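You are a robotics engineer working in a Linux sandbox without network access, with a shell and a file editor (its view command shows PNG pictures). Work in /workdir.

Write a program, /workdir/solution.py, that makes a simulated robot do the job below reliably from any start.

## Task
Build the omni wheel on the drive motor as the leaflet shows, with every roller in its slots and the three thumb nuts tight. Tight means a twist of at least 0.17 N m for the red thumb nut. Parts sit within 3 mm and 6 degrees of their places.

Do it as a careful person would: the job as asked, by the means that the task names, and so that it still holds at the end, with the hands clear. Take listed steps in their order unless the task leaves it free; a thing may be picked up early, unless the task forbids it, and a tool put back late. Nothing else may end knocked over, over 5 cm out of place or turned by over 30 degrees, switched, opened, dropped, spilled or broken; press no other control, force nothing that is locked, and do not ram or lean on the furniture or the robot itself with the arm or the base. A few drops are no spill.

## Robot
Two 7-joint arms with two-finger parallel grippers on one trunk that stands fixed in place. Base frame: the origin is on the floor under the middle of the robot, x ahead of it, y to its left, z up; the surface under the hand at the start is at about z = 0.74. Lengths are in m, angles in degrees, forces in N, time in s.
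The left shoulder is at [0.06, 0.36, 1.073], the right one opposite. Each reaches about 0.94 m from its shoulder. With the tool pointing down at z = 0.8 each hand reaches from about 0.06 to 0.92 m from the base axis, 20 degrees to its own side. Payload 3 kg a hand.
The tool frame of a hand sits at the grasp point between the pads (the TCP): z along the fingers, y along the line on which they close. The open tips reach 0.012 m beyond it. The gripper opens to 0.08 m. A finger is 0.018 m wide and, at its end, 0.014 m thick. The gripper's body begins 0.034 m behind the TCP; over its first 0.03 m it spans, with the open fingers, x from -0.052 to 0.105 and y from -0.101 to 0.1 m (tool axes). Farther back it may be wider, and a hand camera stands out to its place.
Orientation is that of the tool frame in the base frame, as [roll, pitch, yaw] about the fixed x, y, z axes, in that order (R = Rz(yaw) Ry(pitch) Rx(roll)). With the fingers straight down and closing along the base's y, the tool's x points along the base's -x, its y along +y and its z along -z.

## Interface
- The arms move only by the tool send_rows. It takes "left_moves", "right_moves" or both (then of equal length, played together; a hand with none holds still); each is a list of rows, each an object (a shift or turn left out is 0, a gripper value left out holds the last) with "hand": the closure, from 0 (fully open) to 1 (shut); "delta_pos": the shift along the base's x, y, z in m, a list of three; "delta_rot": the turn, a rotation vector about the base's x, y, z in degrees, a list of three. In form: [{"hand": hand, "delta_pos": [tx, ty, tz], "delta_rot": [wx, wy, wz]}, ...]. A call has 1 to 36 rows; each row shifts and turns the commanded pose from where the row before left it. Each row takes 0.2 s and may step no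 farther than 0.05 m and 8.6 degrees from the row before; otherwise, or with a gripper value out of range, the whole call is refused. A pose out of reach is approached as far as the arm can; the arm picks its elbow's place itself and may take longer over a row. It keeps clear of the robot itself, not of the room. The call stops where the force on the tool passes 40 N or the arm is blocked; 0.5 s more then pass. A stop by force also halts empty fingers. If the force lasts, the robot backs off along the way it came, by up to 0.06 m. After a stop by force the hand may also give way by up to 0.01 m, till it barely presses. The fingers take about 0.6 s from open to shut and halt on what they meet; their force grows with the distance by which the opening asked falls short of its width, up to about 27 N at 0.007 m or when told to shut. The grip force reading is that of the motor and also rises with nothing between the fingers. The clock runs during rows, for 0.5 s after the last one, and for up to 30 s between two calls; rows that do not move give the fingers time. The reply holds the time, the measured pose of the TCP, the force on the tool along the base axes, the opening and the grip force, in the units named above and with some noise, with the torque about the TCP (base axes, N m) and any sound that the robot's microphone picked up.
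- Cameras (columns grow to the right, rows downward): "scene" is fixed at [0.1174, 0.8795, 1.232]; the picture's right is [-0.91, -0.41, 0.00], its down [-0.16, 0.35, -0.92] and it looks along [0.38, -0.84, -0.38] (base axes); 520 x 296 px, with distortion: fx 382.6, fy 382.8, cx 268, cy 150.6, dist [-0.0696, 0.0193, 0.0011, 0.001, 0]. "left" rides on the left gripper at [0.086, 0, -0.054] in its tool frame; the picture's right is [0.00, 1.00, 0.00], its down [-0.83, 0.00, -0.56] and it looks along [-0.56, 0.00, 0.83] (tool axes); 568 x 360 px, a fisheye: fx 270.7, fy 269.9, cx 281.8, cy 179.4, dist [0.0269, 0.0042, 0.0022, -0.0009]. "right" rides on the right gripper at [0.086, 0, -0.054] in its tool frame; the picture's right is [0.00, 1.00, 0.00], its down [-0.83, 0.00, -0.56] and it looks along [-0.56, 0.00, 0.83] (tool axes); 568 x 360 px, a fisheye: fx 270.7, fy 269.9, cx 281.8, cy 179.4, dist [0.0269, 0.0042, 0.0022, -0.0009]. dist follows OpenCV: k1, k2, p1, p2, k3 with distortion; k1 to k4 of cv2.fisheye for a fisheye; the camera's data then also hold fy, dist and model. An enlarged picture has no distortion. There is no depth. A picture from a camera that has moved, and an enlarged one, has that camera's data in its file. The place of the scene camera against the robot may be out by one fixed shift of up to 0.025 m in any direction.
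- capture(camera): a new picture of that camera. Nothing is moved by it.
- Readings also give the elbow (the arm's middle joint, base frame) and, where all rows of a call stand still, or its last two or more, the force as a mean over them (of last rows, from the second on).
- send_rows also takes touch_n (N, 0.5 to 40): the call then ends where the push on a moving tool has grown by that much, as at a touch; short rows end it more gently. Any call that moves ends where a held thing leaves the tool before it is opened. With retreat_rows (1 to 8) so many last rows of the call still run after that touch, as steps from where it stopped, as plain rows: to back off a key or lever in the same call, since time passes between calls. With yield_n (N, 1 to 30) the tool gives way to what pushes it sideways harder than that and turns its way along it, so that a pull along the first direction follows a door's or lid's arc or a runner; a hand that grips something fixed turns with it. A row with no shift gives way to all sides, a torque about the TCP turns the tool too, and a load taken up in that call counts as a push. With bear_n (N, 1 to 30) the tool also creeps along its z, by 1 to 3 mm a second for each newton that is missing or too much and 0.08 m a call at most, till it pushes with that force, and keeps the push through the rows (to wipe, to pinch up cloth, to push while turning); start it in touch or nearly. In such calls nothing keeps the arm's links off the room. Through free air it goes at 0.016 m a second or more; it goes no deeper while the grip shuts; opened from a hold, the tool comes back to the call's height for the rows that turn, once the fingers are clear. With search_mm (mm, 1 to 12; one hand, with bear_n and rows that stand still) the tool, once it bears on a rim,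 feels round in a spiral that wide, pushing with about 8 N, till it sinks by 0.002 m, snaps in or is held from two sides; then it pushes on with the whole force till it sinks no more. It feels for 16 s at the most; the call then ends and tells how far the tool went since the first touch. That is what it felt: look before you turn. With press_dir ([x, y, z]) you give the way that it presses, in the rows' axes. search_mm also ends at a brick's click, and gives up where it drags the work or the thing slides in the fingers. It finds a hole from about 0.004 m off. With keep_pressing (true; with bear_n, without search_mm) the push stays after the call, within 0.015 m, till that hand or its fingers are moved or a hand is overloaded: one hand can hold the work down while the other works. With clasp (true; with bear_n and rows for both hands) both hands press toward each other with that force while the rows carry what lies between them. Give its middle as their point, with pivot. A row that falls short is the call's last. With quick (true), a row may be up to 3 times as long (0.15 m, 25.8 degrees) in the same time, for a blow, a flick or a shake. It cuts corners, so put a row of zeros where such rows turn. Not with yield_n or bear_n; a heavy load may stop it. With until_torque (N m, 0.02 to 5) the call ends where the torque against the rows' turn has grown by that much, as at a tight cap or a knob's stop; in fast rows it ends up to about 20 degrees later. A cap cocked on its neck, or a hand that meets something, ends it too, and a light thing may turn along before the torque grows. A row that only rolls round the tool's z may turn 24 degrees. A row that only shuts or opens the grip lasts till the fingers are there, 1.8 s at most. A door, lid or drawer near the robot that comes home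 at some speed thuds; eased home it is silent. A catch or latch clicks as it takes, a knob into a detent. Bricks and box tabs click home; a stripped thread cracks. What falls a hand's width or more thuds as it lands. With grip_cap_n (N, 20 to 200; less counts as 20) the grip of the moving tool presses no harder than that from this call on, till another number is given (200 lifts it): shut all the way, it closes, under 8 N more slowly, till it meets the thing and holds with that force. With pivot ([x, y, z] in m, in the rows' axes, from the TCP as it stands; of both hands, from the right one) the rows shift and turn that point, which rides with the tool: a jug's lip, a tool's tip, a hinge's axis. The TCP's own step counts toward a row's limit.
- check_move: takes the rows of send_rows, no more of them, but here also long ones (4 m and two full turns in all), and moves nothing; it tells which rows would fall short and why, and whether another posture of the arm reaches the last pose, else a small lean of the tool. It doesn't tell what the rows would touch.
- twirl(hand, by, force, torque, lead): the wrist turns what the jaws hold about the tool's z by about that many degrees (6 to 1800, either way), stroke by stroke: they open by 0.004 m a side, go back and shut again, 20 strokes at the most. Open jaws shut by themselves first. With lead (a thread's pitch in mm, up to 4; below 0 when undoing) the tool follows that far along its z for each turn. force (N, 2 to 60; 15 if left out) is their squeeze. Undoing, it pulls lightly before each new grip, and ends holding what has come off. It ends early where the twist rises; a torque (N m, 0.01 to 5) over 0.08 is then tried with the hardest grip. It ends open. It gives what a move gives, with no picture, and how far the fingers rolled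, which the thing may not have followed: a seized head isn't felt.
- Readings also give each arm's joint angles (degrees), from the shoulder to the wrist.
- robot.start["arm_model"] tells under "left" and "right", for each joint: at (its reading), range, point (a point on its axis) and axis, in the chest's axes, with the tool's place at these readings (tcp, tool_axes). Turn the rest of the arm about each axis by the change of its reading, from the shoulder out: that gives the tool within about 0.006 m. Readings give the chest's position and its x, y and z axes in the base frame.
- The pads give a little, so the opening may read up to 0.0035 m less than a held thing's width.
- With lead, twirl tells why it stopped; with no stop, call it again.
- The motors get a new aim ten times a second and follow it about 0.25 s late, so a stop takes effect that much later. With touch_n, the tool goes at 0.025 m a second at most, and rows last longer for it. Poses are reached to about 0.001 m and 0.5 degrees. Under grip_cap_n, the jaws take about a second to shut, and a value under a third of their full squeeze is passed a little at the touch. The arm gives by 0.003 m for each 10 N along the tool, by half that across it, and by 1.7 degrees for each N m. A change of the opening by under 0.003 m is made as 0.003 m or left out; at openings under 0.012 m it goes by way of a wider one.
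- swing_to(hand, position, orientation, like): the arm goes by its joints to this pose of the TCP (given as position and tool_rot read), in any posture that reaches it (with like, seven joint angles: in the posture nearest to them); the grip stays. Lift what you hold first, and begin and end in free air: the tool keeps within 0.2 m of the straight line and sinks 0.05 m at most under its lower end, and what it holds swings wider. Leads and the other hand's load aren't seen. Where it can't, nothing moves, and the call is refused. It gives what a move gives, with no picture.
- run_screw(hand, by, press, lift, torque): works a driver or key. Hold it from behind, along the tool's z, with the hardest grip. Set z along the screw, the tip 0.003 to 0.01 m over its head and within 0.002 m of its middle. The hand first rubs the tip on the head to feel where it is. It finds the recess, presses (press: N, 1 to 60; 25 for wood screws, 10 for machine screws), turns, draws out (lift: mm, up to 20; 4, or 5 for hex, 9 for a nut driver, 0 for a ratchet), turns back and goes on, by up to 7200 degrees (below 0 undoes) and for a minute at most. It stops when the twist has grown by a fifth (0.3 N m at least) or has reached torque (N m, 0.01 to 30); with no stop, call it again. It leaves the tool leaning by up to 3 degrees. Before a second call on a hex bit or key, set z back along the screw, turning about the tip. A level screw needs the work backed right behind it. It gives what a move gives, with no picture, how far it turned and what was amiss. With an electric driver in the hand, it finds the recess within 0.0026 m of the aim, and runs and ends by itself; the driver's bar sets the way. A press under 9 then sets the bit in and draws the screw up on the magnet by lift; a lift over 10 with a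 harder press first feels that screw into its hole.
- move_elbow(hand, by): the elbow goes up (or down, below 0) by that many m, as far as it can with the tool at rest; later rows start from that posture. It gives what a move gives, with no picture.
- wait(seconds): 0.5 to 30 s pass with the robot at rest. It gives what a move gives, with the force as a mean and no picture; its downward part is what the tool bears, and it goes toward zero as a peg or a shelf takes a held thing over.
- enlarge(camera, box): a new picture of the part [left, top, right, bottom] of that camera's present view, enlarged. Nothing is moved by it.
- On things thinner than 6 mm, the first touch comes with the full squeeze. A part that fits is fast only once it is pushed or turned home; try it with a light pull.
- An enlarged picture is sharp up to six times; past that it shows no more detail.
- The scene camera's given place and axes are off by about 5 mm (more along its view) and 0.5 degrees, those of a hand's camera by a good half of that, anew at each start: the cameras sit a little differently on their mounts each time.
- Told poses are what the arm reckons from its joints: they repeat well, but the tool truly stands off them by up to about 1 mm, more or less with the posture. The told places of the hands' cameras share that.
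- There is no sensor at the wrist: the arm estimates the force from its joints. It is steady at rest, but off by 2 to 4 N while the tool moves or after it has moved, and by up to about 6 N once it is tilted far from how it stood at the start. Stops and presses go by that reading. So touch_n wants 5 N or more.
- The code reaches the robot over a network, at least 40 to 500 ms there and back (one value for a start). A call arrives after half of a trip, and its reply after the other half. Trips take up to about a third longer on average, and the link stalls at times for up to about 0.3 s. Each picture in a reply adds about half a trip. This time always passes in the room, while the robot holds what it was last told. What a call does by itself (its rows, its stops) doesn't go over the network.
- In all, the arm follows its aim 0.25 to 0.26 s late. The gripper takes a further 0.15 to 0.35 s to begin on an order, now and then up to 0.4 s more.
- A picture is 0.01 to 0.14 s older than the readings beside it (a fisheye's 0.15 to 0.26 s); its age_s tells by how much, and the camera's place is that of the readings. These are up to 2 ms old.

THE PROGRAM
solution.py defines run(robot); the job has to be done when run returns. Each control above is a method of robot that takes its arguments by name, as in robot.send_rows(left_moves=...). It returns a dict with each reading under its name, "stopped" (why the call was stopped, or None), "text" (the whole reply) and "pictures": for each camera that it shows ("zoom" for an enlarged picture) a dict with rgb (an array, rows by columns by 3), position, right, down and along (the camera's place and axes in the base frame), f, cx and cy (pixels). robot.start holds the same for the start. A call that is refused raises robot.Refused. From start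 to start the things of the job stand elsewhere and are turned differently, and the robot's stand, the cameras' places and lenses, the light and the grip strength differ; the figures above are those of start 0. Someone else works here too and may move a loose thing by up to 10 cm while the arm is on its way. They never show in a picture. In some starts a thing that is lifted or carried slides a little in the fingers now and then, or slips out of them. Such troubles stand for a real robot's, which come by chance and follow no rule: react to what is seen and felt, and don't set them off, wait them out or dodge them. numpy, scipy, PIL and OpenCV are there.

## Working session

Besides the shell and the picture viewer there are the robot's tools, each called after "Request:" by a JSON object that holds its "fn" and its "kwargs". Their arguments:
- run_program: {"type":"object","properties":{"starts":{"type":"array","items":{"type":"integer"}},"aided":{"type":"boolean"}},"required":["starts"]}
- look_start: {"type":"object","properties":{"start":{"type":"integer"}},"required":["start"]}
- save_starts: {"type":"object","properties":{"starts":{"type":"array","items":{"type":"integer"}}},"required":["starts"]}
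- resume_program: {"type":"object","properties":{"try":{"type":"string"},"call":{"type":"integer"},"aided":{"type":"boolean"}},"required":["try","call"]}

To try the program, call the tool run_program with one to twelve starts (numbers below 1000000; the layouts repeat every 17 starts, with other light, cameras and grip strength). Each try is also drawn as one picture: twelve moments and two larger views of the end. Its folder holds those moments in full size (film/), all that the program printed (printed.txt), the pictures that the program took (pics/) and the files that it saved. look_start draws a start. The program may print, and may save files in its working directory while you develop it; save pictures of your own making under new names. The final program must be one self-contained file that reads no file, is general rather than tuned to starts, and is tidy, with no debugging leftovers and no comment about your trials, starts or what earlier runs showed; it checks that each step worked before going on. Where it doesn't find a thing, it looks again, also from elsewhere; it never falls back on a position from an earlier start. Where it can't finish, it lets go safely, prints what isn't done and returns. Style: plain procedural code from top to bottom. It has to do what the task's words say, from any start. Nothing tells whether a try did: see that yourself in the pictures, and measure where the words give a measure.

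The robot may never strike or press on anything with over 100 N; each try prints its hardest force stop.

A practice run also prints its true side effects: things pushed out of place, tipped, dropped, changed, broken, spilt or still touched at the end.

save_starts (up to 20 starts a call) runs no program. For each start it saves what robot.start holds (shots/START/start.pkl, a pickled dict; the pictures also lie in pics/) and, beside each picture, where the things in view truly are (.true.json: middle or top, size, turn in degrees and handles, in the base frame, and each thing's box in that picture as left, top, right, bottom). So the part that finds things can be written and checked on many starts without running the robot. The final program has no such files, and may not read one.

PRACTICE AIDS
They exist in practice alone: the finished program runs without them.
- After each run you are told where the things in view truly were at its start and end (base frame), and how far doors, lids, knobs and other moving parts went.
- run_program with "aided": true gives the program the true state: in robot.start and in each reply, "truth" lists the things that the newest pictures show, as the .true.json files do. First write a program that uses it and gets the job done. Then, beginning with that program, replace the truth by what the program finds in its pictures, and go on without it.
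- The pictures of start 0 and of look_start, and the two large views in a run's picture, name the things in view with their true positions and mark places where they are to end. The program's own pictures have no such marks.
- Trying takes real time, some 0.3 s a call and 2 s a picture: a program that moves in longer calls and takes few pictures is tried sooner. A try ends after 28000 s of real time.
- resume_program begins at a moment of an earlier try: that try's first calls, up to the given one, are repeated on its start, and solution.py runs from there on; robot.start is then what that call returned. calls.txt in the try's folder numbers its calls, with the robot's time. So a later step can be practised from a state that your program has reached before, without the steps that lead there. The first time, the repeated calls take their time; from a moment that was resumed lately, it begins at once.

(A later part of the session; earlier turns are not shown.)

```bash
cd /workdir && cat src/00_head.py src/10_parts.py
```

```text
"""Builds the omni wheel on the drive motor in the order of the leaflet.

Bush, grey plate, six rollers, orange plate, six rollers, white plate, clamp ring, three thumb nuts.
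Parts are found by fitting their outlines to the hand cameras' pictures. Lengths are in m, angles
in degrees unless said otherwise. A pose is a pair (position, rotation matrix) in the base frame.
"""
import cv2
import numpy as np
from scipy.optimize import least_squares
from scipy.spatial.transform import Rotation

HANDS = ("left", "right")
UP = np.array([0.0, 0.0, 1.0])
DOWN = np.diag([-1.0, 1.0, -1.0])
state = {}


class Trouble(Exception):
    """A step did not work and may be tried again."""


# ---------------------------------------------------------------- geometry

def turn(vector):
    """Rotation matrix of a rotation vector in radians."""
    return cv2.Rodrigues(np.asarray(vector, float))[0]


def rot_x(angle):
    return turn([np.radians(angle), 0, 0])


def rot_y(angle):
    return turn([0, np.radians(angle), 0])


def rot_z(angle):
    return turn([0, 0, np.radians(angle)])


def heading(vector):
    return np.degrees(np.arctan2(vector[1], vector[0]))


def direction(angle):
    return np.array([np.cos(np.radians(angle)), np.sin(np.radians(angle)), 0.0])


def wrap(angle, period=360.0):
    return (angle + period / 2) % period - period / 2


def lean_of(axis):
    """Angle between an axis and the vertical."""
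    return np.degrees(np.arccos(min(1.0, abs(axis[2]))))


def apart(a, b):
    """Horizontal distance."""
    return np.hypot(a[0] - b[0], a[1] - b[1])


def placed(pose, points):
    return np.asarray(points) @ pose[1].T + pose[0]


def compose(outer, inner):
    return placed(outer, inner[0]), outer[1] @ inner[1]


def inverse(pose):
    return -pose[1].T @ pose[0], pose[1].T


def raised(pose, height):
    return pose[0] + height * UP, pose[1]


def backed(pose, distance):
    return pose[0] - distance * pose[1][:, 2], pose[1]


def circle(radius, z, count, centre=(0.0, 0.0)):
    angles = np.arange(count) * 2 * np.pi / count
    return np.c_[centre[0] + radius * np.cos(angles), centre[1] + radius * np.sin(angles), np.full(count, z)]


def box(xs, ys, zs, step=1.0):
    """Points that fill a box."""
    axes = [np.linspace(a, b, 1 + max(1, int(np.ceil((b - a) / step)))) for a, b in (xs, ys, zs)]
    return np.stack(np.meshgrid(*axes), -1).reshape(-1, 3)


# ---------------------------------------------------------------- the parts

TABLE = 0.74
BOLT_CIRCLE = 0.029
HUB_RADIUS = 0.044
STAR_RADIUS = 0.0745
GAP_HALF = 0.01975
ROLLER_CIRCLE = 0.0625
ROLLER_RADIUS = 0.0125
ROLLER_HALF = 0.019
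AXLE_RADIUS = 0.003
AXLE_HALF = 0.027
POCKET_SINK = 0.0035
BASE_HALF = 0.0641
BASE_TOP = 0.0089
BODY_RADIUS = 0.0399
FLANGE_TOP = 0.0658
SHAFT_TOP = 0.108
STUD_TOP = 0.131
NUT_RADIUS = 0.0125
NUT_HEIGHT = 0.016
BUSH_RADIUS = 0.0124
BUSH_HEIGHT = 0.044
LEAFLET_HALF = 0.21
STUDS = [BOLT_CIRCLE * direction(120 * k) for k in range(3)]

# A shape is a dict. outline(eye): the edges that an eye at this place in the shape's frame sees. cloud: points on its hull.
# height: that of its frame over the table. sway: how far it may lean there. rests: the ways in which it may lie, the
# usual one first, each as the height of its frame and the turns that it may have.


def stacked(pieces):
    return tuple(np.vstack(part) for part in zip(*pieces))


def rim(radius, z, count, centre=(0.0, 0.0), outward=1.0):
    """Outline of a level circle: points, normals and tangents."""
    normals = circle(1.0, 0.0, count)
    return circle(radius, z, count, centre), outward * normals, np.cross(UP, normals)


def line(start, end, z, count):
    """Outline of a level straight edge that has the solid on its left."""
    start, end = np.r_[start, z], np.r_[end, z]
    tangent = (end - start) / np.linalg.norm(end - start)
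    points = start + (np.arange(count)[:, None] + 0.5) / count * (end - start)
    return points, np.tile(np.cross(tangent, UP), (count, 1)), np.tile(tangent, (count, 1))


def turned(piece, angle):
    return tuple(part @ rot_z(angle).T for part in piece)


def chosen(piece, keep):
    return tuple(part[keep] for part in piece)


def facing_away(piece, eye):
    """The top edges whose side walls the eye does not see."""
    return chosen(piece, np.sum(piece[1] * (eye - piece[0]), 1) < 0)


def not_behind(piece, eye, radius, top, centre=(0.0, 0.0)):
    """The points that an upright cylinder does not hide from the eye."""
    start, ray = piece[0][:, :2] - centre[:2], eye - piece[0]
    share = np.clip(-np.sum(start * ray[:, :2], 1) / (np.sum(ray[:, :2] ** 2, 1) + 1e-12),
                    0, np.maximum(0, (top - piece[0][:, 2]) / ray[:, 2]))
    return chosen(piece, np.linalg.norm(start + share[:, None] * ray[:, :2], axis=1) > radius)


def lathe(profile, eye, step, centre=(0.0, 0.0)):
    """Silhouette of a convex body turned about z; the profile lists (radius, z) from below."""
    profile = np.array(profile, float)
    offset = np.r_[centre[:2], 0.0]
    eye = eye - offset
    far, bearing = max(1e-6, np.hypot(eye[0], eye[1])), np.arctan2(eye[1], eye[0])
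    edges = np.diff(profile, axis=0)
    lengths = np.linalg.norm(edges, axis=1)
    faces = np.c_[edges[:, 1], -edges[:, 0]] / lengths[:, None]
    pieces = [(np.zeros((0, 3)),) * 3]
    for (r, z), edge, length, (out, up) in zip(profile, edges, lengths, faces):
        cosine = (r - up * (eye[2] - z) / out) / far if out > 1e-6 else 2.0
        if abs(cosine) < 0.98:
            count = max(1, round(length / step))
            stations = np.array([r, z]) + (np.arange(count)[:, None] + 0.5) / count * edge
            for angle in (bearing + np.arccos(cosine), bearing - np.arccos(cosine)):
                radial = np.array([np.cos(angle), np.sin(angle), 0.0])
                pieces.append((stations[:, :1] * radial + stations[:, 1:] * UP + offset,
                               np.tile(out * radial + up * UP, (count, 1)),
                               np.tile(edge[0] * radial + edge[1] * UP, (count, 1)) / length))
    for (r, z), below, above in zip(profile[1:-1], faces[:-1], faces[1:]):
        points, radial, tangents = rim(r, z, max(12, round(2 * np.pi * r / step)))
        front = [np.sum((out * radial + up * UP) * (eye - points), 1) > 0 for out, up in (below, above)]
        normals = (below[0] + above[0]) * radial + (below[1] + above[1]) * UP
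        pieces.append(chosen((points + offset, normals, tangents), front[0] != front[1]))
    return stacked(pieces)


def drum(radius, bottom, top, centre=(0.0, 0.0)):
    """Points on the top and the two rims of an upright cylinder."""
    rings = [(r, top) for r in np.arange(radius, 0, -0.008)] + [(radius, bottom)]
    return np.vstack([circle(r, z, max(8, round(r * 1200)), centre) for r, z in rings])


def tipped(lean, period=360):
    return [rot_z(angle) @ rot_y(lean) for angle in range(0, period, 10)]


def bolt_holes(radius):
    return stacked([rim(radius, 0.0, 14, BOLT_CIRCLE * direction(60 * k), -1.0) for k in range(6)])


def star_plate(colour, thickness, gaps_at):
    """A star plate. Its frame lies in the top face with x through a bolt hole; gaps_at is the angle of a gap."""
    holes = stacked([bolt_holes(0.0037), rim(0.013, 0.0, 30, outward=-1.0)])
    sector = stacked([chosen(rim(HUB_RADIUS, 0.0, 90), np.abs(wrap(np.arange(90) * 4.0)) < 22),
                      line((0.044, GAP_HALF), (0.057, GAP_HALF), 0.0, 6),
                      line((0.057, -GAP_HALF), (0.044, -GAP_HALF), 0.0, 6),
                      turned(line((STAR_RADIUS, -0.011), (STAR_RADIUS, 0.011), 0.0, 9), 30)])
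    outer = stacked([turned(sector, gaps_at + 60 * k) for k in range(6)])
    return {"name": colour + " star plate", "colour": colour, "height": thickness, "radius": STAR_RADIUS, "gaps_at": gaps_at, "sway": 2,
            "edges": stacked([holes, outer]), "outline": lambda eye: stacked([holes, facing_away(outer, eye)]),
            "cloud": drum(STAR_RADIUS + 0.001, -thickness, 0.0)}


def motor_outline(eye):
    """The motor's frame lies on the table, with x through a stud."""
    foot = rim(BODY_RADIUS, BASE_TOP, 60)
    pieces = [not_behind(stacked([facing_away(BASE_EDGES, eye), BASE_SCREWS]), eye, BODY_RADIUS + 0.004, FLANGE_TOP),
              chosen(foot, np.sum(foot[1] * (eye - foot[0]), 1) > 0.02), rim(0.03815, FLANGE_TOP, 60),
              lathe([(0.008, FLANGE_TOP + 0.002), (0.008, SHAFT_TOP - 0.002)], eye, 0.003), rim(0.00655, SHAFT_TOP, 24)]
    for stud in STUDS:
        pieces += [lathe([(0.0029, FLANGE_TOP + 0.002), (0.003, STUD_TOP - 0.002)], eye, 0.003, stud),
                   rim(0.002, STUD_TOP, 12, stud)]
    return stacked(pieces)


def nut_outline(eye, sharp=False):
    """The nut's frame lies in its top face. In a sharp picture that face's rim is clearer than the knurled side."""
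    head, above = lathe(NUT_HEAD, eye, 0.001), eye[2] / np.linalg.norm(eye)
    if above > 0.25:
        return stacked([rim(0.0115, 0.0, 60) if sharp else head, rim(0.00335, 0.0, 24, outward=-1.0)])
    if above > -0.5:
        return stacked([head, lathe(NUT_BOSS, eye, 0.001)])
    return stacked([head, rim(0.0068, -NUT_HEIGHT, 44), rim(0.0042, -NUT_HEIGHT, 28, outward=-1.0)])


BASE_EDGES = stacked([turned(line((BASE_HALF, -0.06), (BASE_HALF, 0.06), BASE_TOP, 30), 90 * k) for k in range(4)])
BASE_SCREWS = stacked([turned(rim(0.00335, BASE_TOP + 0.001, 12, (0.04485, 0.04485)), 90 * k) for k in range(4)])
MOTOR = {"name": "drive motor", "outline": motor_outline,
         "cloud": np.vstack([circle(0.08, 0.0, 12), circle(0.023, STUD_TOP, 12)])}
GREY = star_plate("grey", 0.012, 0)
ORANGE = star_plate("orange", 0.028, 30)
WHITE = star_plate("white", 0.008, 30)
RING_EDGES = stacked([bolt_holes(0.00373), rim(0.0186, 0.0, 40, outward=-1.0), rim(0.0387, 0.0, 80)])
RING = {"name": "clamp ring", "colour": "metal", "height": 0.007, "radius": 0.039, "sway": 2, "cloud": drum(0.039, -0.007, 0.0),
        "edges": RING_EDGES, "outline": lambda eye: RING_EDGES}
BARREL = ([(0.0088, -ROLLER_HALF)] + [(ROLLER_RADIUS - 6.7 * z * z, z) for z in np.linspace(-0.0177, 0.0177, 9)]
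          + [(0.0088, ROLLER_HALF)])
BARREL_CLOUD = np.vstack([circle(r, z, 16) for r, z in BARREL])
ROLLER = {"name": "blue roller", "colour": "blue", "tint": (-0.7, 0.0, 0.7), "height": ROLLER_RADIUS, "sway": 2,
          "rests": [(ROLLER_RADIUS, tipped(90, 180))], "body": [BARREL_CLOUD],
          "outline": lambda eye: lathe([(0, -ROLLER_HALF)] + BARREL + [(0, ROLLER_HALF)], eye, 0.001),
          "cloud": np.vstack([BARREL_CLOUD, drum(AXLE_RADIUS, -AXLE_HALF, AXLE_HALF)])}
NUT_HEAD = [(0, -0.01), (0.0116, -0.01), (0.0122, -0.009), (0.0122, -0.001), (0.0115, 0.0), (0, 0.0)]
NUT_BOSS = [(0, -NUT_HEIGHT), (0.0066, -NUT_HEIGHT), (0.007, 0.0004 - NUT_HEIGHT), (0.007, -0.0105)]
NUT = {"name": "red thumb nut", "colour": "red", "height": NUT_HEIGHT, "sway": 2, "bore": 0.003,
       "outline": nut_outline, "sharp outline": lambda eye: nut_outline(eye, True),
       "rests": [(NUT_HEIGHT, [np.eye(3)]), (0.0, [rot_x(180)])]
       + [(z, tipped(lean)[k:k + 12]) for z, lean in ((0.0158, 49), (0.0122, 90)) for k in (0, 12, 24)],
       "body": [drum(NUT_RADIUS, -0.01, 0.0), drum(0.007, -NUT_HEIGHT, -0.01)],
       "cloud": drum(NUT_RADIUS, -NUT_HEIGHT, 0.0)}
BUSH_WALL = [(0, -BUSH_HEIGHT), (0.0118, -BUSH_HEIGHT), (BUSH_RADIUS, 0.0006 - BUSH_HEIGHT), (BUSH_RADIUS, -0.0006),
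             (0.0118, 0.0), (0, 0.0)]
BUSH_CLOUD = drum(BUSH_RADIUS, -BUSH_HEIGHT, 0.0)
BUSH = {"name": "brass bush", "colour": "brass", "height": BUSH_HEIGHT, "sway": 0.5, "bore": 0.009,
        "rests": [(BUSH_HEIGHT, [np.eye(3)]), (BUSH_RADIUS, tipped(90, 180))],
        "outline": lambda eye: stacked([lathe(BUSH_WALL, eye, 0.0015)] + [rim(0.00833, 0.0, 36, outward=-1.0)] * int(eye[2] > 0.06)),
        "body": [BUSH_CLOUD], "cloud": BUSH_CLOUD}
LEAFLET_CLOUD = box((0.0, 0.3), (-LEAFLET_HALF - 0.005, LEAFLET_HALF + 0.005), (0.0, 0.0), 0.012) @ rot_y(-60).T
```

```bash
cd /workdir && cat src/20_vision.py src/25_finding.py
```

```text
# ---------------------------------------------------------------- fitting outlines to pictures

def project(view, points):
    local = (np.asarray(points) - view["pose"][0]) @ view["pose"][1]
    return view["centre"] + view["f"] * local[..., :2] / np.maximum(local[..., 2:], 1e-3)


def on_plane(view, pixels, z):
    """Where the rays through these pixels meet a level plane."""
    flat = (np.asarray(pixels, float) - view["centre"]) / view["f"]
    rays = np.concatenate([flat, np.ones_like(flat[..., :1])], -1) @ view["pose"][1].T
    return view["pose"][0] + rays * (z - view["pose"][0][2]) / np.minimum(rays[..., 2:], -0.05)


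def no_lower(view, pose, z):
    """A pose drawn up along its line of sight if it lies lower than it can: one picture tells distances least well."""
    return on_plane(view, project(view, pose[0]), max(pose[0][2], z)), pose[1]


def sample(image, pixels):
    pixels = np.asarray(pixels, np.float32)
    grid = pixels if pixels.ndim == 3 else pixels[None]
    values = cv2.remap(image, grid[..., 0], grid[..., 1], cv2.INTER_LINEAR, borderMode=cv2.BORDER_CONSTANT)
    return values if pixels.ndim == 3 else values[0]


def silhouette(view, cloud):
    return cv2.convexHull(np.round(np.clip(project(view, cloud), -4000, 4000)).astype(np.int32))


def unhidden(view, clouds):
    """Mask of the pixels that neither the hand nor one of these convex clouds covers."""
    mask = np.zeros(view["image"].shape[:2], np.uint8)
    mask[3:-3, 3:-3] = 1
    for cloud in list(clouds) + view["hand"]:
        if ((cloud - view["pose"][0]) @ view["pose"][1][:, 2]).min() > 0.005:
            cv2.fillConvexPoly(mask, silhouette(view, cloud), 0)
    return cv2.erode(mask, np.ones((5, 5), np.uint8))


def find_edges(view, points, normals, tangents, reach, tint):
    """For each outline point the nearest strong edge across it: pixel, unit normal and whether one was found.

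    With a tint (weights of red, green and blue) only edges count at which that tint fades outward.
    """
    pixels = project(view, points)
    along = project(view, points + 1e-4 * tangents) - pixels
    along /= np.linalg.norm(along, axis=1, keepdims=True) + 1e-12
    across = np.c_[along[:, 1], -along[:, 0]]
    across *= np.where(np.sum(across * (project(view, points + 1e-4 * normals) - pixels), 1) < 0, -1, 1)[:, None]
    steps = np.arange(-reach - 1, reach + 1.01, 0.5)
    lines = pixels[:, None] + steps[None, :, None] * across[:, None]
    profile = sum(sample(view["image"], lines + k * along[:, None]) for k in (-1.5, 0, 1.5)) / 3
    slope = profile[:, 3:] - profile[:, :-3]
    steps = (steps[3:] + steps[:-3]) / 2
    strength = np.linalg.norm(slope, axis=2) if tint is None else np.maximum(-slope @ np.array(tint), 0)
    middle = strength[:, 1:-1]
    peaks = (middle >= strength[:, :-2]) & (middle > strength[:, 2:]) & (middle > 3.0)
    score = np.where(peaks, np.sqrt(middle) * np.exp(-0.5 * (steps[1:-1] / reach) ** 2), 0)
    best, rows = score.argmax(1) + 1, np.arange(len(points))
    a, b, c = strength[rows, best - 1], strength[rows, best], strength[rows, best + 1]
    offset = steps[best] + np.clip(0.25 * (a - c) / np.minimum(a - 2 * b + c, -1e-6), -0.25, 0.25)
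    return pixels + offset[:, None] * across, across, score.max(1) > 0


def visible_outline(view, shape, pose, mask):
    outline = (pixels_per_metre(view, pose[0]) > 5000 and shape.get("sharp outline")) or shape["outline"]
    points, normals, tangents = outline(placed(inverse(pose), view["pose"][0]))
    if len(points):
        seen = sample(mask, project(view, placed(pose, points))) > 0
        points, normals, tangents = points[seen], normals[seen], tangents[seen]
    return points, normals, tangents


def match_outline(view, shape, pose, mask, reach):
    """Outline points of the shape with the edges found for them, and how many were looked for."""
    points, normals, tangents = visible_outline(view, shape, pose, mask)
    if len(points) < 12:
        return np.zeros((0, 3)), np.zeros((0, 2)), np.zeros((0, 2)), 1
    pixels, across, found = find_edges(view, placed(pose, points), normals @ pose[1].T, tangents @ pose[1].T,
                                       np.ceil(reach), shape.get("tint"))
    return points[found], pixels[found], across[found], len(points)


def misfit(view, pose, match):
    points, pixels, across, _ = match
    return np.sum((project(view, placed(pose, points)) - pixels) * across, 1)


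def pixels_per_metre(view, point):
    return view["f"] / max(0.02, (point - view["pose"][0]) @ view["pose"][1][:, 2])


def softened(errors):
    """Residuals whose squares grow slowly for outliers."""
    return np.sign(errors) * np.sqrt(np.log1p(errors ** 2))


def spans(view, point, reach):
    """Shrinking distances in pixels within which to look for edges."""
    density = pixels_per_metre(view, point)
    last = max(2.0, 0.0004 * density)
    return np.r_[np.geomspace(max(last, reach * density), last, 5), last]


def agreement(view, pose, match, span):
    return np.sum(np.abs(misfit(view, pose, match)) < 0.45 * span) / match[3]


def evidence(view, shape, pose, quality):
    """Outline points that speak for a pose less those that speak against it: a measure for rival ways to lie."""
    return (2 * quality - 1) * len(shape["outline"](placed(inverse(pose), view["pose"][0]))[0])


def fit(view, shape, guess, spread, reach=0.003, hiding=()):
    """Pose of a shape from its edges, and the share of its outline that agrees with the picture.

    spread: how far the guess may be off, as (sideways, in height, in lean, in heading).
    """
    sideways, height, lean, head = spread
    scale = np.array([sideways, sideways, height, np.radians(lean), np.radians(lean), np.radians(head)])
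    mask = unhidden(view, hiding)

    def moved(x):
        return guess[0] + x[:3] * scale[:3], turn(x[3:] * scale[3:]) @ guess[1]

    def cost(x):
        return np.r_[softened(4 * misfit(view, moved(x), match) / span), x]

    x = np.zeros(6)
    for span in spans(view, guess[0], reach):
        match = match_outline(view, shape, moved(x), mask, span)
        x = least_squares(cost, x, method="lm", max_nfev=60).x
    return moved(x), agreement(view, moved(x), match, span)


def fit_closely(view, shape, guess, spread, reach, hiding=()):
    """A fit that starts anew from other distances and reaches until the outline agrees."""
    eye = view["pose"][0]
    best = fit(view, shape, guess, spread, reach, hiding)
    ray = (best[0][0] - eye) / np.linalg.norm(best[0][0] - eye)
    nearest = eye + ray * ((guess[0] - eye) @ ray)
    starts = [(nearest + depth * ray, 0.0008) for depth in (0.0, 0.004, -0.004)] + [(guess[0], reach / 3), (guess[0], 2 * reach)]
    for position, span in starts:
        if best[1] < 0.95:
            best = max(best, fit(view, shape, (position, guess[1]), spread, span, hiding), key=lambda result: result[1])
    return best


# ---------------------------------------------------------------- finding things in a picture

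WOOD = np.array([185, 156, 121], np.float32)


def ramp(values, low, high):
    return np.clip((values - low) / (high - low), 0, 1).astype(np.float32)


def balanced(image):
    """The picture with its colours scaled so that the wooden table top has its usual colour."""
    red, green, blue = np.moveaxis(image + 4, -1, 0)
    wood = (np.abs(green / red - 0.87) < 0.13) & (np.abs(blue / green - 0.73) < 0.12) & (red > 90)
    return image * (WOOD / np.median(image[wood], 0)) if wood.mean() > 0.02 else image


def colour_map(image, colour):
    """How well each pixel of a balanced picture has the named colour, from 0 to 1."""
    red, green, blue = np.moveaxis(image + 4, -1, 0)
    neutral = ramp(np.abs(red - blue) / (red + blue), 0.16, 0.1) * ramp(np.abs(red - green) / (red + green), 0.1, 0.06)
    light = WOOD[0]
    return {"blue": lambda: ramp((blue - red) / (blue + red), 0.2, 0.34) * ramp(blue, 22, 36),
            "red": lambda: ramp(green / red, 0.44, 0.34) * ramp(red, 28, 40),
            "brass": lambda: ramp(blue / green, 0.65, 0.55) * ramp(green / red, 0.52, 0.6),
            "orange": lambda: ramp(green / red, 0.74, 0.66) * ramp(blue / red, 0.52, 0.44),
            "grey": lambda: neutral * ramp(green / light, 0.8, 0.66),
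            "white": lambda: neutral * ramp(green / light, 0.66, 0.8),
            "metal": lambda: neutral * ramp(green / light, 0.3, 0.45)}[colour]()


def plan_of(view, centre, half, grain, hiding):
    """The picture laid flat on the level plane through a centre, the mask of what is seen there, and the places."""
    steps = np.arange(-round(half / grain), round(half / grain) + 1) * grain
    places = centre + np.stack(np.meshgrid(steps, steps, [0.0]), -1)[:, :, 0]
    pixels = project(view, places)
    blur = 0.4 * grain * pixels_per_metre(view, centre)
    image = balanced(cv2.GaussianBlur(view["image"], (0, 0), blur) if blur > 0.8 else view["image"])
    return sample(image, pixels), sample(unhidden(view, hiding), pixels), places


def cast(view, points, centre):
    """Where points appear in a plan, relative to its centre."""
    return (on_plane(view, project(view, points), centre[2]) - centre)[:, :2]


def correlate(field, kernel):
    return cv2.filter2D(field.astype(np.float32), -1, kernel.astype(np.float32), borderType=cv2.BORDER_CONSTANT)


def match_edges(view, outlines, centre, half, grain, hiding, colour=None):
    """The best match among outlines, given about the centre: its score, its number and where the centre goes."""
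    image, seen, places = plan_of(view, centre, half, grain, hiding)
    dx, dy = (cv2.Sobel(image, cv2.CV_32F, a, 1 - a) / 8 for a in (1, 0))
    field = np.sum((dx + 1j * dy) ** 2, 2) / (np.sum(dx ** 2 + dy ** 2, 2) + 60) * seen
    gate = 1.0
    if colour:
        size = round(0.06 / grain) | 1
        gate = ramp(cv2.blur(colour_map(image, colour) * seen, (size, size)), 0.2, 0.4)
    best = (0.0, 0, centre)
    for number, (points, _, tangents) in enumerate(outlines):
        flat = cast(view, centre + points, centre)
        along = (cast(view, centre + points + 1e-4 * tangents, centre) - flat) @ [1, 1j]
        reach = int(np.abs(flat).max() / grain) + 2
        kernel = np.zeros((2 * reach + 1,) * 2, complex)
        cells = np.round(flat / grain).astype(int) + reach
        np.add.at(kernel, (cells[:, 1], cells[:, 0]), -(along / np.abs(along)) ** 2 / len(points))
        scores = (correlate(field.real, kernel.real) + correlate(field.imag, kernel.imag)) * gate
        peak = np.unravel_index(scores.argmax(), scores.shape)
        if scores[peak] > best[0]:
            best = (scores[peak], number, places[peak])
    return best


def footprint(view, z):
    """Middle and half width of what a picture shows of a level plane."""
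    size = view["image"].shape[0]
    corners = on_plane(view, [[0, 0], [0, size], [size, 0], [size, size]], z)
    corners[:, :2] = np.clip(corners[:, :2], view["pose"][0][:2] - 0.42, view["pose"][0][:2] + 0.42)
    return (corners.min(0) + corners.max(0)) / 2, np.ptp(corners, axis=0).max() / 2


def is_close(view, point):
    """Whether a picture shows enough detail at a point to tell how a thing lies there."""
    return pixels_per_metre(view, point) > 1100


def match_flat(view, shape, centre, half, lean, hiding):
    """The best match of a plate or the ring that leans by this rotation: its score and its pose."""
    frames = [lean @ rot_z(angle) for angle in range(0, 60, 3)]
    score, number, place = match_edges(view, [tuple(part @ frame.T for part in shape["edges"]) for frame in frames],
                                       centre, half, 0.0014, hiding, shape["colour"])
    return score, (place, frames[number])


def find_flat(view, shape, floor, half, hiding):
    """A plate or the ring on a floor of this middle and half width, as a list of at most one (quality, pose)."""
    centre = floor + shape["height"] * UP
    score, guess = match_flat(view, shape, centre, half, np.eye(3), hiding)
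    if score < 0.52:
        return []
    pose, quality = fit(view, shape, guess, (0.003, 0.003, 1, 3), 0.002, hiding)
    if quality < 0.9 and is_close(view, pose[0]):
        pose, quality = fit_closely(view, shape, pose, (0.004, 0.01, 8, 4), 0.003, hiding)
    return [(quality, no_lower(view, pose, centre[2]))] if quality > 0.6 else []


def find_leaning(view, shape, floor, half, hiding):
    """Like find_flat, for a plate or the ring that leans up from the floor."""
    level = floor[2] + shape["height"]
    score, rough = match_flat(view, shape, np.r_[floor[:2], level + 0.01], half, np.eye(3), hiding)
    if score < 0.2:
        return []
    matches = []
    for lean, count in ((0, 1), (12, 6), (24, 10), (36, 14), (48, 18)):
        centre = on_plane(view, project(view, rough[0]), level + 0.008 + shape["radius"] * np.sin(np.radians(lean)))
        matches += [match_flat(view, shape, centre, shape["radius"] + 0.04, turn(np.radians(lean) * direction(360 * k / count)), hiding)
                    for k in range(count)]
    fits = [fit_closely(view, shape, guess, (0.004, 0.01, 8, 4), 0.003, hiding)
            for _, guess in sorted(matches, key=lambda match: -match[0])[:4]]
    return [(quality, no_lower(view, pose, level)) for pose, quality in fits if quality > 0.72]


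def body_masks(view, shape, poses, middle, grain):
    """A small thing at these poses about a place in a plan: masks of its body, and kernels that favour a clear band around it."""
    reach = round(0.048 / grain)
    bodies, kernels = np.zeros((len(poses), 2 * reach + 1, 2 * reach + 1), np.uint8), []
    for body, pose in zip(bodies, poses):
        for cloud in shape["body"]:
            flat = cast(view, middle + placed(pose, cloud), middle)
            cv2.fillConvexPoly(body, cv2.convexHull(np.round(flat / grain + reach).astype(np.int32)), 1)
        band = cv2.dilate(body, np.ones((7, 7), np.uint8)) - body
        if lean_of(pose[1][:, 2]) < 10:
            cv2.circle(body, (reach, reach), round(shape["bore"] / grain), 0, -1)
        kernels.append(body / body.sum() - 0.6 * band / band.sum())
    return bodies, kernels


def find_small(view, shape, floor, half, hiding):
    """All rollers, nuts or bushes on a floor, by their colour and then their edges, as a list of (quality, pose)."""
    grain = 0.001
    image, seen, places = plan_of(view, floor + shape["height"] * UP, half, grain, hiding)
    tinted = colour_map(image, shape["colour"]) * seen
    found = []
    for left, top, width, height, area in cv2.connectedComponentsWithStats((tinted > 0.5).astype(np.uint8))[2][1:]:
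        if area < 60 or max(width, height) > 150:
            continue
        window = np.s_[max(0, top - 12):top + height + 12, max(0, left - 12):left + width + 12]
        middle = places[top + height // 2, left + width // 2]
        rests = [[((z - shape["height"]) * UP, frame) for frame in frames]
                 for z, frames in shape["rests"][:None if is_close(view, middle) else 1]]
        masks = [body_masks(view, shape, poses, middle, grain) for poses in rests]
        remainder = tinted[window].copy()
        for _ in range(4):
            options = []
            for poses, (bodies, kernels) in zip(rests, masks):
                scores = np.array([correlate(remainder, kernel) for kernel in kernels])
                number, row, column = np.unravel_index(scores.argmax(), scores.shape)
                if scores[number, row, column] >= 0.33:
                    guess = (places[window][row, column] + poses[number][0], poses[number][1])
                    pose, quality = fit(view, shape, guess, (0.003, 0.002, 0.3, 8), 0.003, hiding)
                    shift = np.float32([[1, 0, column - len(bodies[0]) // 2], [0, 1, row - len(bodies[0]) // 2]])
                    options.append((quality, no_lower(view, pose, guess[0][2]), cv2.warpAffine(bodies[number], shift, remainder.shape[::-1])))
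            if not options:
                break
            quality, pose, taken = max(options, key=lambda option: evidence(view, shape, option[1], option[0]))
            remainder[taken > 0] = 0
            if quality > 0.74 and all(apart(pose[0], other[0]) > 0.015 for _, other in found):
                found.append((quality, pose))
    return found


def find_leaflet(view):
    """Pose of the leaflet's foot: the middle of its lower edge, with x pointing behind it."""
    grain = 0.003
    centre, half = footprint(view, TABLE)
    image, seen, places = plan_of(view, centre, half + 0.06, grain, ())
    paper = (colour_map(image, "metal") - 0.5) * seen
    steps = np.arange(-90, 91) * grain
    grid = np.stack(np.meshgrid(steps, steps, [0.0]), -1)[:, :, 0]
    best = (0.0, None)
    for angle in np.arange(-24, 25, 1.5):
        behind, across, _ = np.moveaxis(np.abs(grid @ rot_z(angle) - [-1, 0, 0]) - [1, 0, 0], -1, 0)
        inside = (behind > 0) & (behind < 0.04) & (across < LEAFLET_HALF)
        outside = (behind > -0.015) & (behind < 0.025) & (across < LEAFLET_HALF + 0.04) & ~inside
        scores = correlate(paper, inside / inside.sum() - outside / outside.sum())
        peak = np.unravel_index(scores.argmax(), scores.shape)
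        if scores[peak] > best[0]:
            best = (scores[peak], (places[peak], rot_z(angle)))
    return best[1] if best[0] > 0.45 else None


def find_motor(view, hiding):
    """Rough pose of the motor by its square base; which way the studs stand is left open."""
    centre, half = footprint(view, TABLE + BASE_TOP)
    angles = np.arange(0, 90, 3)
    score, number, place = match_edges(view, [turned(BASE_EDGES, angle) for angle in angles],
                                       centre, half, 0.0014, hiding, "metal")
    return (place - BASE_TOP * UP, rot_z(angles[number])) if score > 0.45 else None


def match_pose(view, shape, guess, turns):
    """The pose of the motor or of a plate within 0.11 m of a guess, trying these turns of it: the score and the pose."""
    frames = [rot_z(angle) @ guess[1] for angle in turns]
    middle = FLANGE_TOP * UP * (shape is MOTOR)
    outlines = []
    for frame in frames:
        points, normals, tangents = shape["outline"](placed(inverse((guess[0], frame)), view["pose"][0]))
        outlines.append((points @ frame.T - middle, normals @ frame.T, tangents @ frame.T))
    score, number, place = match_edges(view, outlines, guess[0] + middle, 0.11, 0.0008, ())
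    return score, (place - middle, frames[number])
```

```bash
cd /workdir && cat src/30_arms.py src/35_cameras.py
```

```text
# ---------------------------------------------------------------- the arms

FINGERTIP = 0.012


def command(name, **arguments):
    robot = state["robot"]
    try:
        state["reading"] = getattr(robot, name)(**arguments)
    except robot.Refused as refusal:
        raise Trouble("%s was refused: %s" % (name, refusal))
    return state["reading"]


def tool(hand):
    reading = state["reading"]
    return (np.array(reading[hand + "_position"], float),
            Rotation.from_euler("xyz", reading[hand + "_tool_rot"], degrees=True).as_matrix())


def opening(hand):
    return state["reading"][hand + "_opening"]


def joint_angles(hand):
    return np.array(state["reading"][hand + "_joint angles"], float)


def other_hand(hand):
    return HANDS[hand == "left"]


def side(hand):
    return 1 if hand == "left" else -1


def shoulder(hand):
    start = state["robot"].start
    return np.array(start["chest position"]) + np.array(start["arm_model"][hand]["point"][1]) @ start["chest axes"]


def forward(hand, joints):
    """Tool positions, tool axes and Jacobians for rows of joint angles."""
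    start = state["robot"].start
    model = start["arm_model"][hand]
    frames = np.tile(np.array(start["chest axes"], float).T, (len(joints), 1, 1))
    origins = np.array(start["chest position"], float)
    axes, points = [], []
    for k in range(7):
        axis, point = np.array(model["axis"][k]) / np.linalg.norm(model["axis"][k]), np.array(model["point"][k])
        axes.append(frames @ axis)
        points.append(frames @ point + origins)
        frames = frames @ Rotation.from_rotvec(np.radians(joints[:, k:k + 1] - model["at"][k]) * axis).as_matrix()
        origins = points[-1] - frames @ point
    positions = frames @ np.array(model["tcp"]) + origins
    axes, points = np.stack(axes, 2), np.stack(points, 2)
    jacobians = np.concatenate([np.cross(axes, positions[:, :, None] - points, axis=1), axes], 1)
    return positions, frames @ np.array(model["tool_axes"]).T, jacobians


def postures(hand, poses):
    """Elbow-up joint angles for these tool poses, and how awkward each is (infinite out of reach)."""
    positions, frames = (np.array(part) for part in zip(*poses))
    limits = np.array(state["robot"].start["arm_model"][hand]["range"], float)
    limits[0, 1], limits[3, 0] = 71.0, 38.0
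    joints = np.tile([0.0, 10.0, 0.0, 120.0, 0.0, 50.0, 0.0], (len(poses), 1))
    free = [0, 1, 3, 4, 5, 6]
    for step in range(32):
        at, axes, jacobians = forward(hand, joints)
        if step < 8:
            twist = np.cross(axes[:, :, 2], frames[:, :, 2])
        else:
            twist = Rotation.from_matrix(frames @ axes.transpose(0, 2, 1)).as_rotvec()
        error = np.c_[positions - at, twist]
        jacobians = jacobians[:, :, free]
        normal = jacobians.transpose(0, 2, 1) @ jacobians + 1e-4 * np.eye(6)
        change = np.degrees(np.linalg.solve(normal, jacobians.transpose(0, 2, 1) @ error[:, :, None])[:, :, 0])
        joints[:, free] += change * np.minimum(1, 25 / (np.abs(change).max(1, keepdims=True) + 1e-9))
        joints[:, :6] = np.clip(joints[:, :6], limits[:6, 0], limits[:6, 1])
    joints[:, 6] = limits[6].mean() + wrap(joints[:, 6] - limits[6].mean())
    margins = np.minimum(joints - limits[:, 0], limits[:, 1] - joints)
    awkward = np.sum(np.maximum(0, 1 - margins / 25) ** 2, 1)
    possible = (np.abs(error).max(1) < 1e-3) & (margins.min(1) > 3)
    return joints, np.where(possible, awkward, np.inf)


def hand_blocks(width):
    """The hand as blocks in the tool frame: x from, x to, |y| from, |y| to, z of the end nearest to the tips."""
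    half = width / 2
    return np.array([[-0.009, 0.009, half, half + 0.0145, FINGERTIP],
                     [-0.01, 0.01, half + 0.007, half + 0.02, -0.005],
                     [-0.0105, 0.0105, half + 0.014, half + 0.026, -0.013],
                     [-0.021, 0.021, -1.0, 0.102, -0.034],
                     [-0.052, -0.021, -1.0, 0.02, -0.043],
                     [0.021, 0.08, -1.0, 0.016, -0.056],
                     [0.08, 0.1, -1.0, 0.016, -0.048],
                     [0.1, 0.113, -1.0, 0.016, -0.056]])


def clearance(pose, width, cloud):
    """Least distance from the hand, and all that stands above it, to a cloud of points or to the table."""
    blocks = hand_blocks(width)
    heights = (pose[0][2] - TABLE + np.minimum(blocks[:, 0] * pose[1][2, 0], blocks[:, 1] * pose[1][2, 0])
               - blocks[:, 3] * abs(pose[1][2, 1]) + blocks[:, 4] * pose[1][2, 2])
    local = (cloud - pose[0]) @ pose[1]
    x, y, z = local[np.abs(local[:, :2]).max(1) < 0.15].T[:, :, None]
    gaps = np.stack([np.maximum(blocks[:, 0] - x, x - blocks[:, 1]),
                     np.maximum(blocks[:, 2] - np.abs(y), np.abs(y) - blocks[:, 3]), z - blocks[:, 4]])
    distances = np.linalg.norm(np.maximum(gaps, 0), axis=0) + np.minimum(gaps.max(0), 0)
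    return min(distances.min(initial=1.0), heights.min() + 0.003)


def move(hand, pose, step=0.03, **options):
    """A straight move of the tool; tells why it was stopped, if it was."""
    position, frame = tool(hand)
    shift, twist = pose[0] - position, Rotation.from_matrix(pose[1] @ frame.T).as_rotvec(degrees=True)
    count = int(np.clip(np.ceil(max(np.linalg.norm(shift) / step, np.linalg.norm(twist) / 6)), 1, 36))
    row = {"delta_pos": (shift / count).tolist(), "delta_rot": (twist / count).tolist()}
    return command("send_rows", **{hand + "_moves": [row] * count}, **options)["stopped"]


def feel(hand, pose, force=8.0):
    """A slow move that ends at a touch."""
    return move(hand, pose, 0.004, touch_n=force)


def settle(hand, pose):
    """Takes out what the joints' friction left of a move's error."""
    for _ in range(3):
        if np.linalg.norm(pose[0] - tool(hand)[0]) > 0.0004:
            move(hand, pose)


def wiggle(hand, centre, size):
    """Presses down lightly while circling and turning to and fro about a point, so that a part finds its way in."""
    start = tool(hand)
    poses = [compose((centre - 0.002 * UP + size * direction(angle), rot_z(1200 * size * direction(2 * angle)[1])),
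                     (start[0] - centre, start[1])) for angle in range(0, 361, 20)]
    poses = [start] + poses + [raised(start, -0.002)]
    rows = [{"delta_pos": (b[0] - a[0]).tolist(), "delta_rot": Rotation.from_matrix(b[1] @ a[1].T).as_rotvec(degrees=True).tolist()}
            for a, b in zip(poses, poses[1:])]
    command("send_rows", **{hand + "_moves": rows})


def roll(hand, angle, step, sink=0.0, **options):
    """Turns the upright tool about itself, anticlockwise from above; tells why it was stopped, if it was."""
    count = max(1, int(np.ceil(abs(angle) / step)))
    rows = [{"delta_rot": (-angle / count * tool(hand)[1][:, 2]).tolist()}] * count
    return command("send_rows", **{hand + "_moves": [{"delta_pos": [0.0, 0.0, -sink]}] * (sink > 0) + rows}, **options)["stopped"]


def rise(hand):
    """Draws the hand back from whatever it is near, until it is well over the studs."""
    position, frame = tool(hand)
    height = TABLE + STUD_TOP + 0.08 - position[2]
    if height > 0.005:
        way = UP if position[2] > TABLE + FLANGE_TOP or lean_of(frame[:, 2]) > 50 else frame[:, 2] / frame[2, 2]
        move(hand, (position + height * way, frame), 0.015)


def set_fingers(hand, width):
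    command("send_rows", **{hand + "_moves": [{"hand": float(1 - width / 0.08)}]})
    return opening(hand)


def way_is_clear(hand, start, end):
    """Whether the hand and its load stay clear of everything on the way between two postures."""
    positions, frames, _ = forward(hand, start + np.linspace(0, 1, 20)[1:-1, None] * (end - start))
    cloud, load = obstacles(), state["load"][hand]
    for pose in zip(positions, frames):
        if clearance(pose, opening(hand), cloud) < 0.012:
            return False
        if load:
            carried = placed(compose(pose, load["held"]), load["shape"]["cloud"])
            low, high = carried.min(0) - 0.012, carried.max(0) + 0.012
            if np.any(np.all(cloud > low, 1) & np.all(cloud[:, :2] < high[:2], 1)):
                return False
    return True


def find_way(hand, start, end):
    """Postures that lead from one posture to another, over higher ones where the direct way is not clear."""
    for back in (0, 8, 16, 28):
        higher = [0, -back, 0, -back / 2, 0, back / 2, 0]
        shares = (0.25, 0.75) if back or abs(end[0] - start[0]) > 60 else ()
        way = [start] + [start + share * (end - start) + higher for share in shares] + [end]
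        if all(way_is_clear(hand, a, b) for a, b in zip(way, way[1:])):
            return way[1:]
    raise Trouble("the %s arm has no clear way" % hand)


def swing(hand, pose):
    """Takes the tool through free air to a pose."""
    joints, awkward = postures(hand, [pose])
    if not np.isfinite(awkward[0]):
        raise Trouble("the %s arm does not reach there" % hand)
    for posture in find_way(hand, joint_angles(hand), joints[0]):
        positions, frames, _ = forward(hand, posture[None])
        stopped = command("swing_to", hand=hand, position=positions[0].tolist(), like=posture.tolist(),
                          orientation=Rotation.from_matrix(frames[0]).as_euler("xyz", degrees=True).tolist())["stopped"]
        if stopped:
            raise Trouble("the %s arm was stopped on its way: %s" % (hand, stopped))


def parking(hand):
    return np.array([0.36, side(hand) * 0.68, 1.2]), rot_z(side(hand) * 45) @ DOWN


def parked(hand):
    return np.linalg.norm(tool(hand)[0] - parking(hand)[0]) < 0.05


def park(hand):
    if not parked(hand):
        swing(hand, parking(hand))


def travel(hand, pose):
    """Sends the other arm out of the way and this one to a pose."""
    state["aim"] = (hand, pose)
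    park(other_hand(hand))
    swing(hand, pose)


def reach_costs(hand, poses, hovers):
    """How ill each pose suits an arm that comes to it from a pose above. Aims that have failed cost more."""
    joints, awkward = postures(hand, poses + hovers)
    wrist = np.abs(joints[:len(poses), 6] - joint_angles(hand)[6]) / 900
    failures = [sum(arm == hand and apart(aim[0], hover[0]) < 0.025 and np.trace(aim[1].T @ hover[1]) > 2.7
                    for arm, aim in state["failed"]) for hover in hovers]
    return awkward[:len(poses)] + 0.5 * awkward[len(poses):] + wrist + np.array(failures) + 0.6 * parked(hand)


def travel_to_any(poses, hands=HANDS):
    """Takes the hand that suits best to the one of these poses that suits it best, and tells which hand it is."""
    cloud = obstacles()
    cramped = [0.0 if clearance(pose, 0.08, cloud) > 0.015 else np.inf for pose in poses]
    costs = np.array([reach_costs(hand, poses, poses) + cramped for hand in hands])
    if not np.isfinite(costs.min()):
        raise Trouble("no arm reaches there")
    row, column = np.unravel_index(costs.argmin(), costs.shape)
    travel(hands[row], poses[column])
    return hands[row]


# ---------------------------------------------------------------- the hand cameras

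MOUNT = (np.array([0.086, 0.0, -0.0547]), rot_y(-34.26) @ rot_z(90))


def camera_on(pose, correction):
    """The camera's pose for a tool pose; the correction is the mount's shift (m) and turn (radians)."""
    return compose(pose, (MOUNT[0] + correction[:3], turn(correction[3:]) @ MOUNT[1]))


def finger_clouds(pose, width):
    pad = box((-0.0095, 0.0095), (width / 2 - 0.0005, width / 2 + 0.015), (-0.006, FINGERTIP + 0.0005))
    stem = np.vstack([box((-0.01, 0.01), (width / 2 + 0.005, width / 2 + 0.015), (-0.006, -0.004)),
                      box((-0.011, 0.011), (width / 2 + 0.013, width / 2 + 0.027), (-0.034, -0.02))])
    body = box((-0.021, 0.021), (0.0, 0.102), (-0.04, -0.033))
    return [placed(pose, part * [1, sign, 1]) for part in (pad, stem, body) for sign in (-1, 1)]


def fisheye_pixels(hand, points):
    lens = state["robot"].start["pictures"][hand]
    local = placed(inverse(camera_on(tool(hand), state["mount"][hand])), points)
    across = np.maximum(np.hypot(local[:, 0], local[:, 1]), 1e-9)
    angle = np.arctan2(across, local[:, 2])
    angle = angle * (1 + sum(k * angle ** (2 * n + 2) for n, k in enumerate(lens["dist"])))
    return np.array([lens["cx"], lens["cy"]]) + lens["f"] * (angle / across)[:, None] * local[:, :2]


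def look(hand, points):
    """An enlarged picture, taken at rest, that shows these points as far as the lens does."""
    command("wait", seconds=0.5)
    rows, columns = state["robot"].start["pictures"][hand]["rgb"].shape[:2]
    pixels = fisheye_pixels(hand, np.asarray(points))
    low, high = np.clip([pixels.min(0), pixels.max(0)], 0, [columns, rows])
    half = np.clip((high - low).max() / 2, 45, rows / 2)
    middle = np.clip((low + high) / 2, half, [columns - half, rows - half])
    picture = state["robot"].enlarge(camera=hand, box=[int(edge) for edge in np.r_[middle - half, middle + half]])
    picture = picture["pictures"]["zoom"]
    axes = Rotation.from_matrix(np.array([picture["right"], picture["down"], picture["along"]]).T).as_matrix()
    pose = (tool(hand)[0], axes @ MOUNT[1].T)
    return {"image": cv2.GaussianBlur(picture["rgb"].astype(np.float32), (0, 0), 0.8), "f": picture["f"],
            "centre": np.array([picture["cx"], picture["cy"]]), "tool": pose,
            "pose": camera_on(pose, state["mount"][hand]), "hand": finger_clouds(pose, opening(hand))}


def viewpoint(point, distance, yaw, tilt, slant):
    """Tool pose that has the camera this far from a point, which it sees at a slant from the vertical.

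    At yaw 0 the camera looks away from the robot; a tilt turns its axis from 34 degrees toward straight down.
    """
    frame = rot_z(yaw) @ rot_y(tilt) @ DOWN
    eye = point + distance * (np.cos(np.radians(slant)) * UP - np.sin(np.radians(slant)) * direction(yaw))
    return eye - frame @ MOUNT[0], frame


def solve_mount(views, motors):
    """The mount's correction and the motor's pose that explain all views, given the motor as each view has it.

    Also tells how well the worst view agrees with them.
    """
    start = (np.r_[np.mean([pose[0][:2] for pose in motors], 0), TABLE], motors[0][1])
    scale = np.r_[[0.005] * 3, [0.007] * 3, 0.02, 0.02, 0.001, 0.1]

    def unpacked(x):
        x = x * scale
        return [dict(view, pose=camera_on(view["tool"], x[:6])) for view in views], (start[0] + x[6:9], turn(x[9] * UP) @ start[1])

    def cost(x):
        corrected, motor = unpacked(x)
        return np.concatenate([0.4 * softened(4 * misfit(view, motor, match) / span)
                               for view, match in zip(corrected, matches)] + [x])

    x = np.zeros(10)
    matches = [match_outline(view, MOTOR, pose, unhidden(view, ()), 2) for view, pose in zip(views, motors)]
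    for span in (40, 8, 6, 4, 3, 2, 2):
        x = least_squares(cost, x, method="lm").x
        corrected, motor = unpacked(x)
        matches = [match_outline(view, MOTOR, motor, unhidden(view, ()), min(span, 8)) for view in corrected]
    return (x * scale)[:6], motor, min(agreement(view, motor, match, 2) for view, match in zip(corrected, matches))
```

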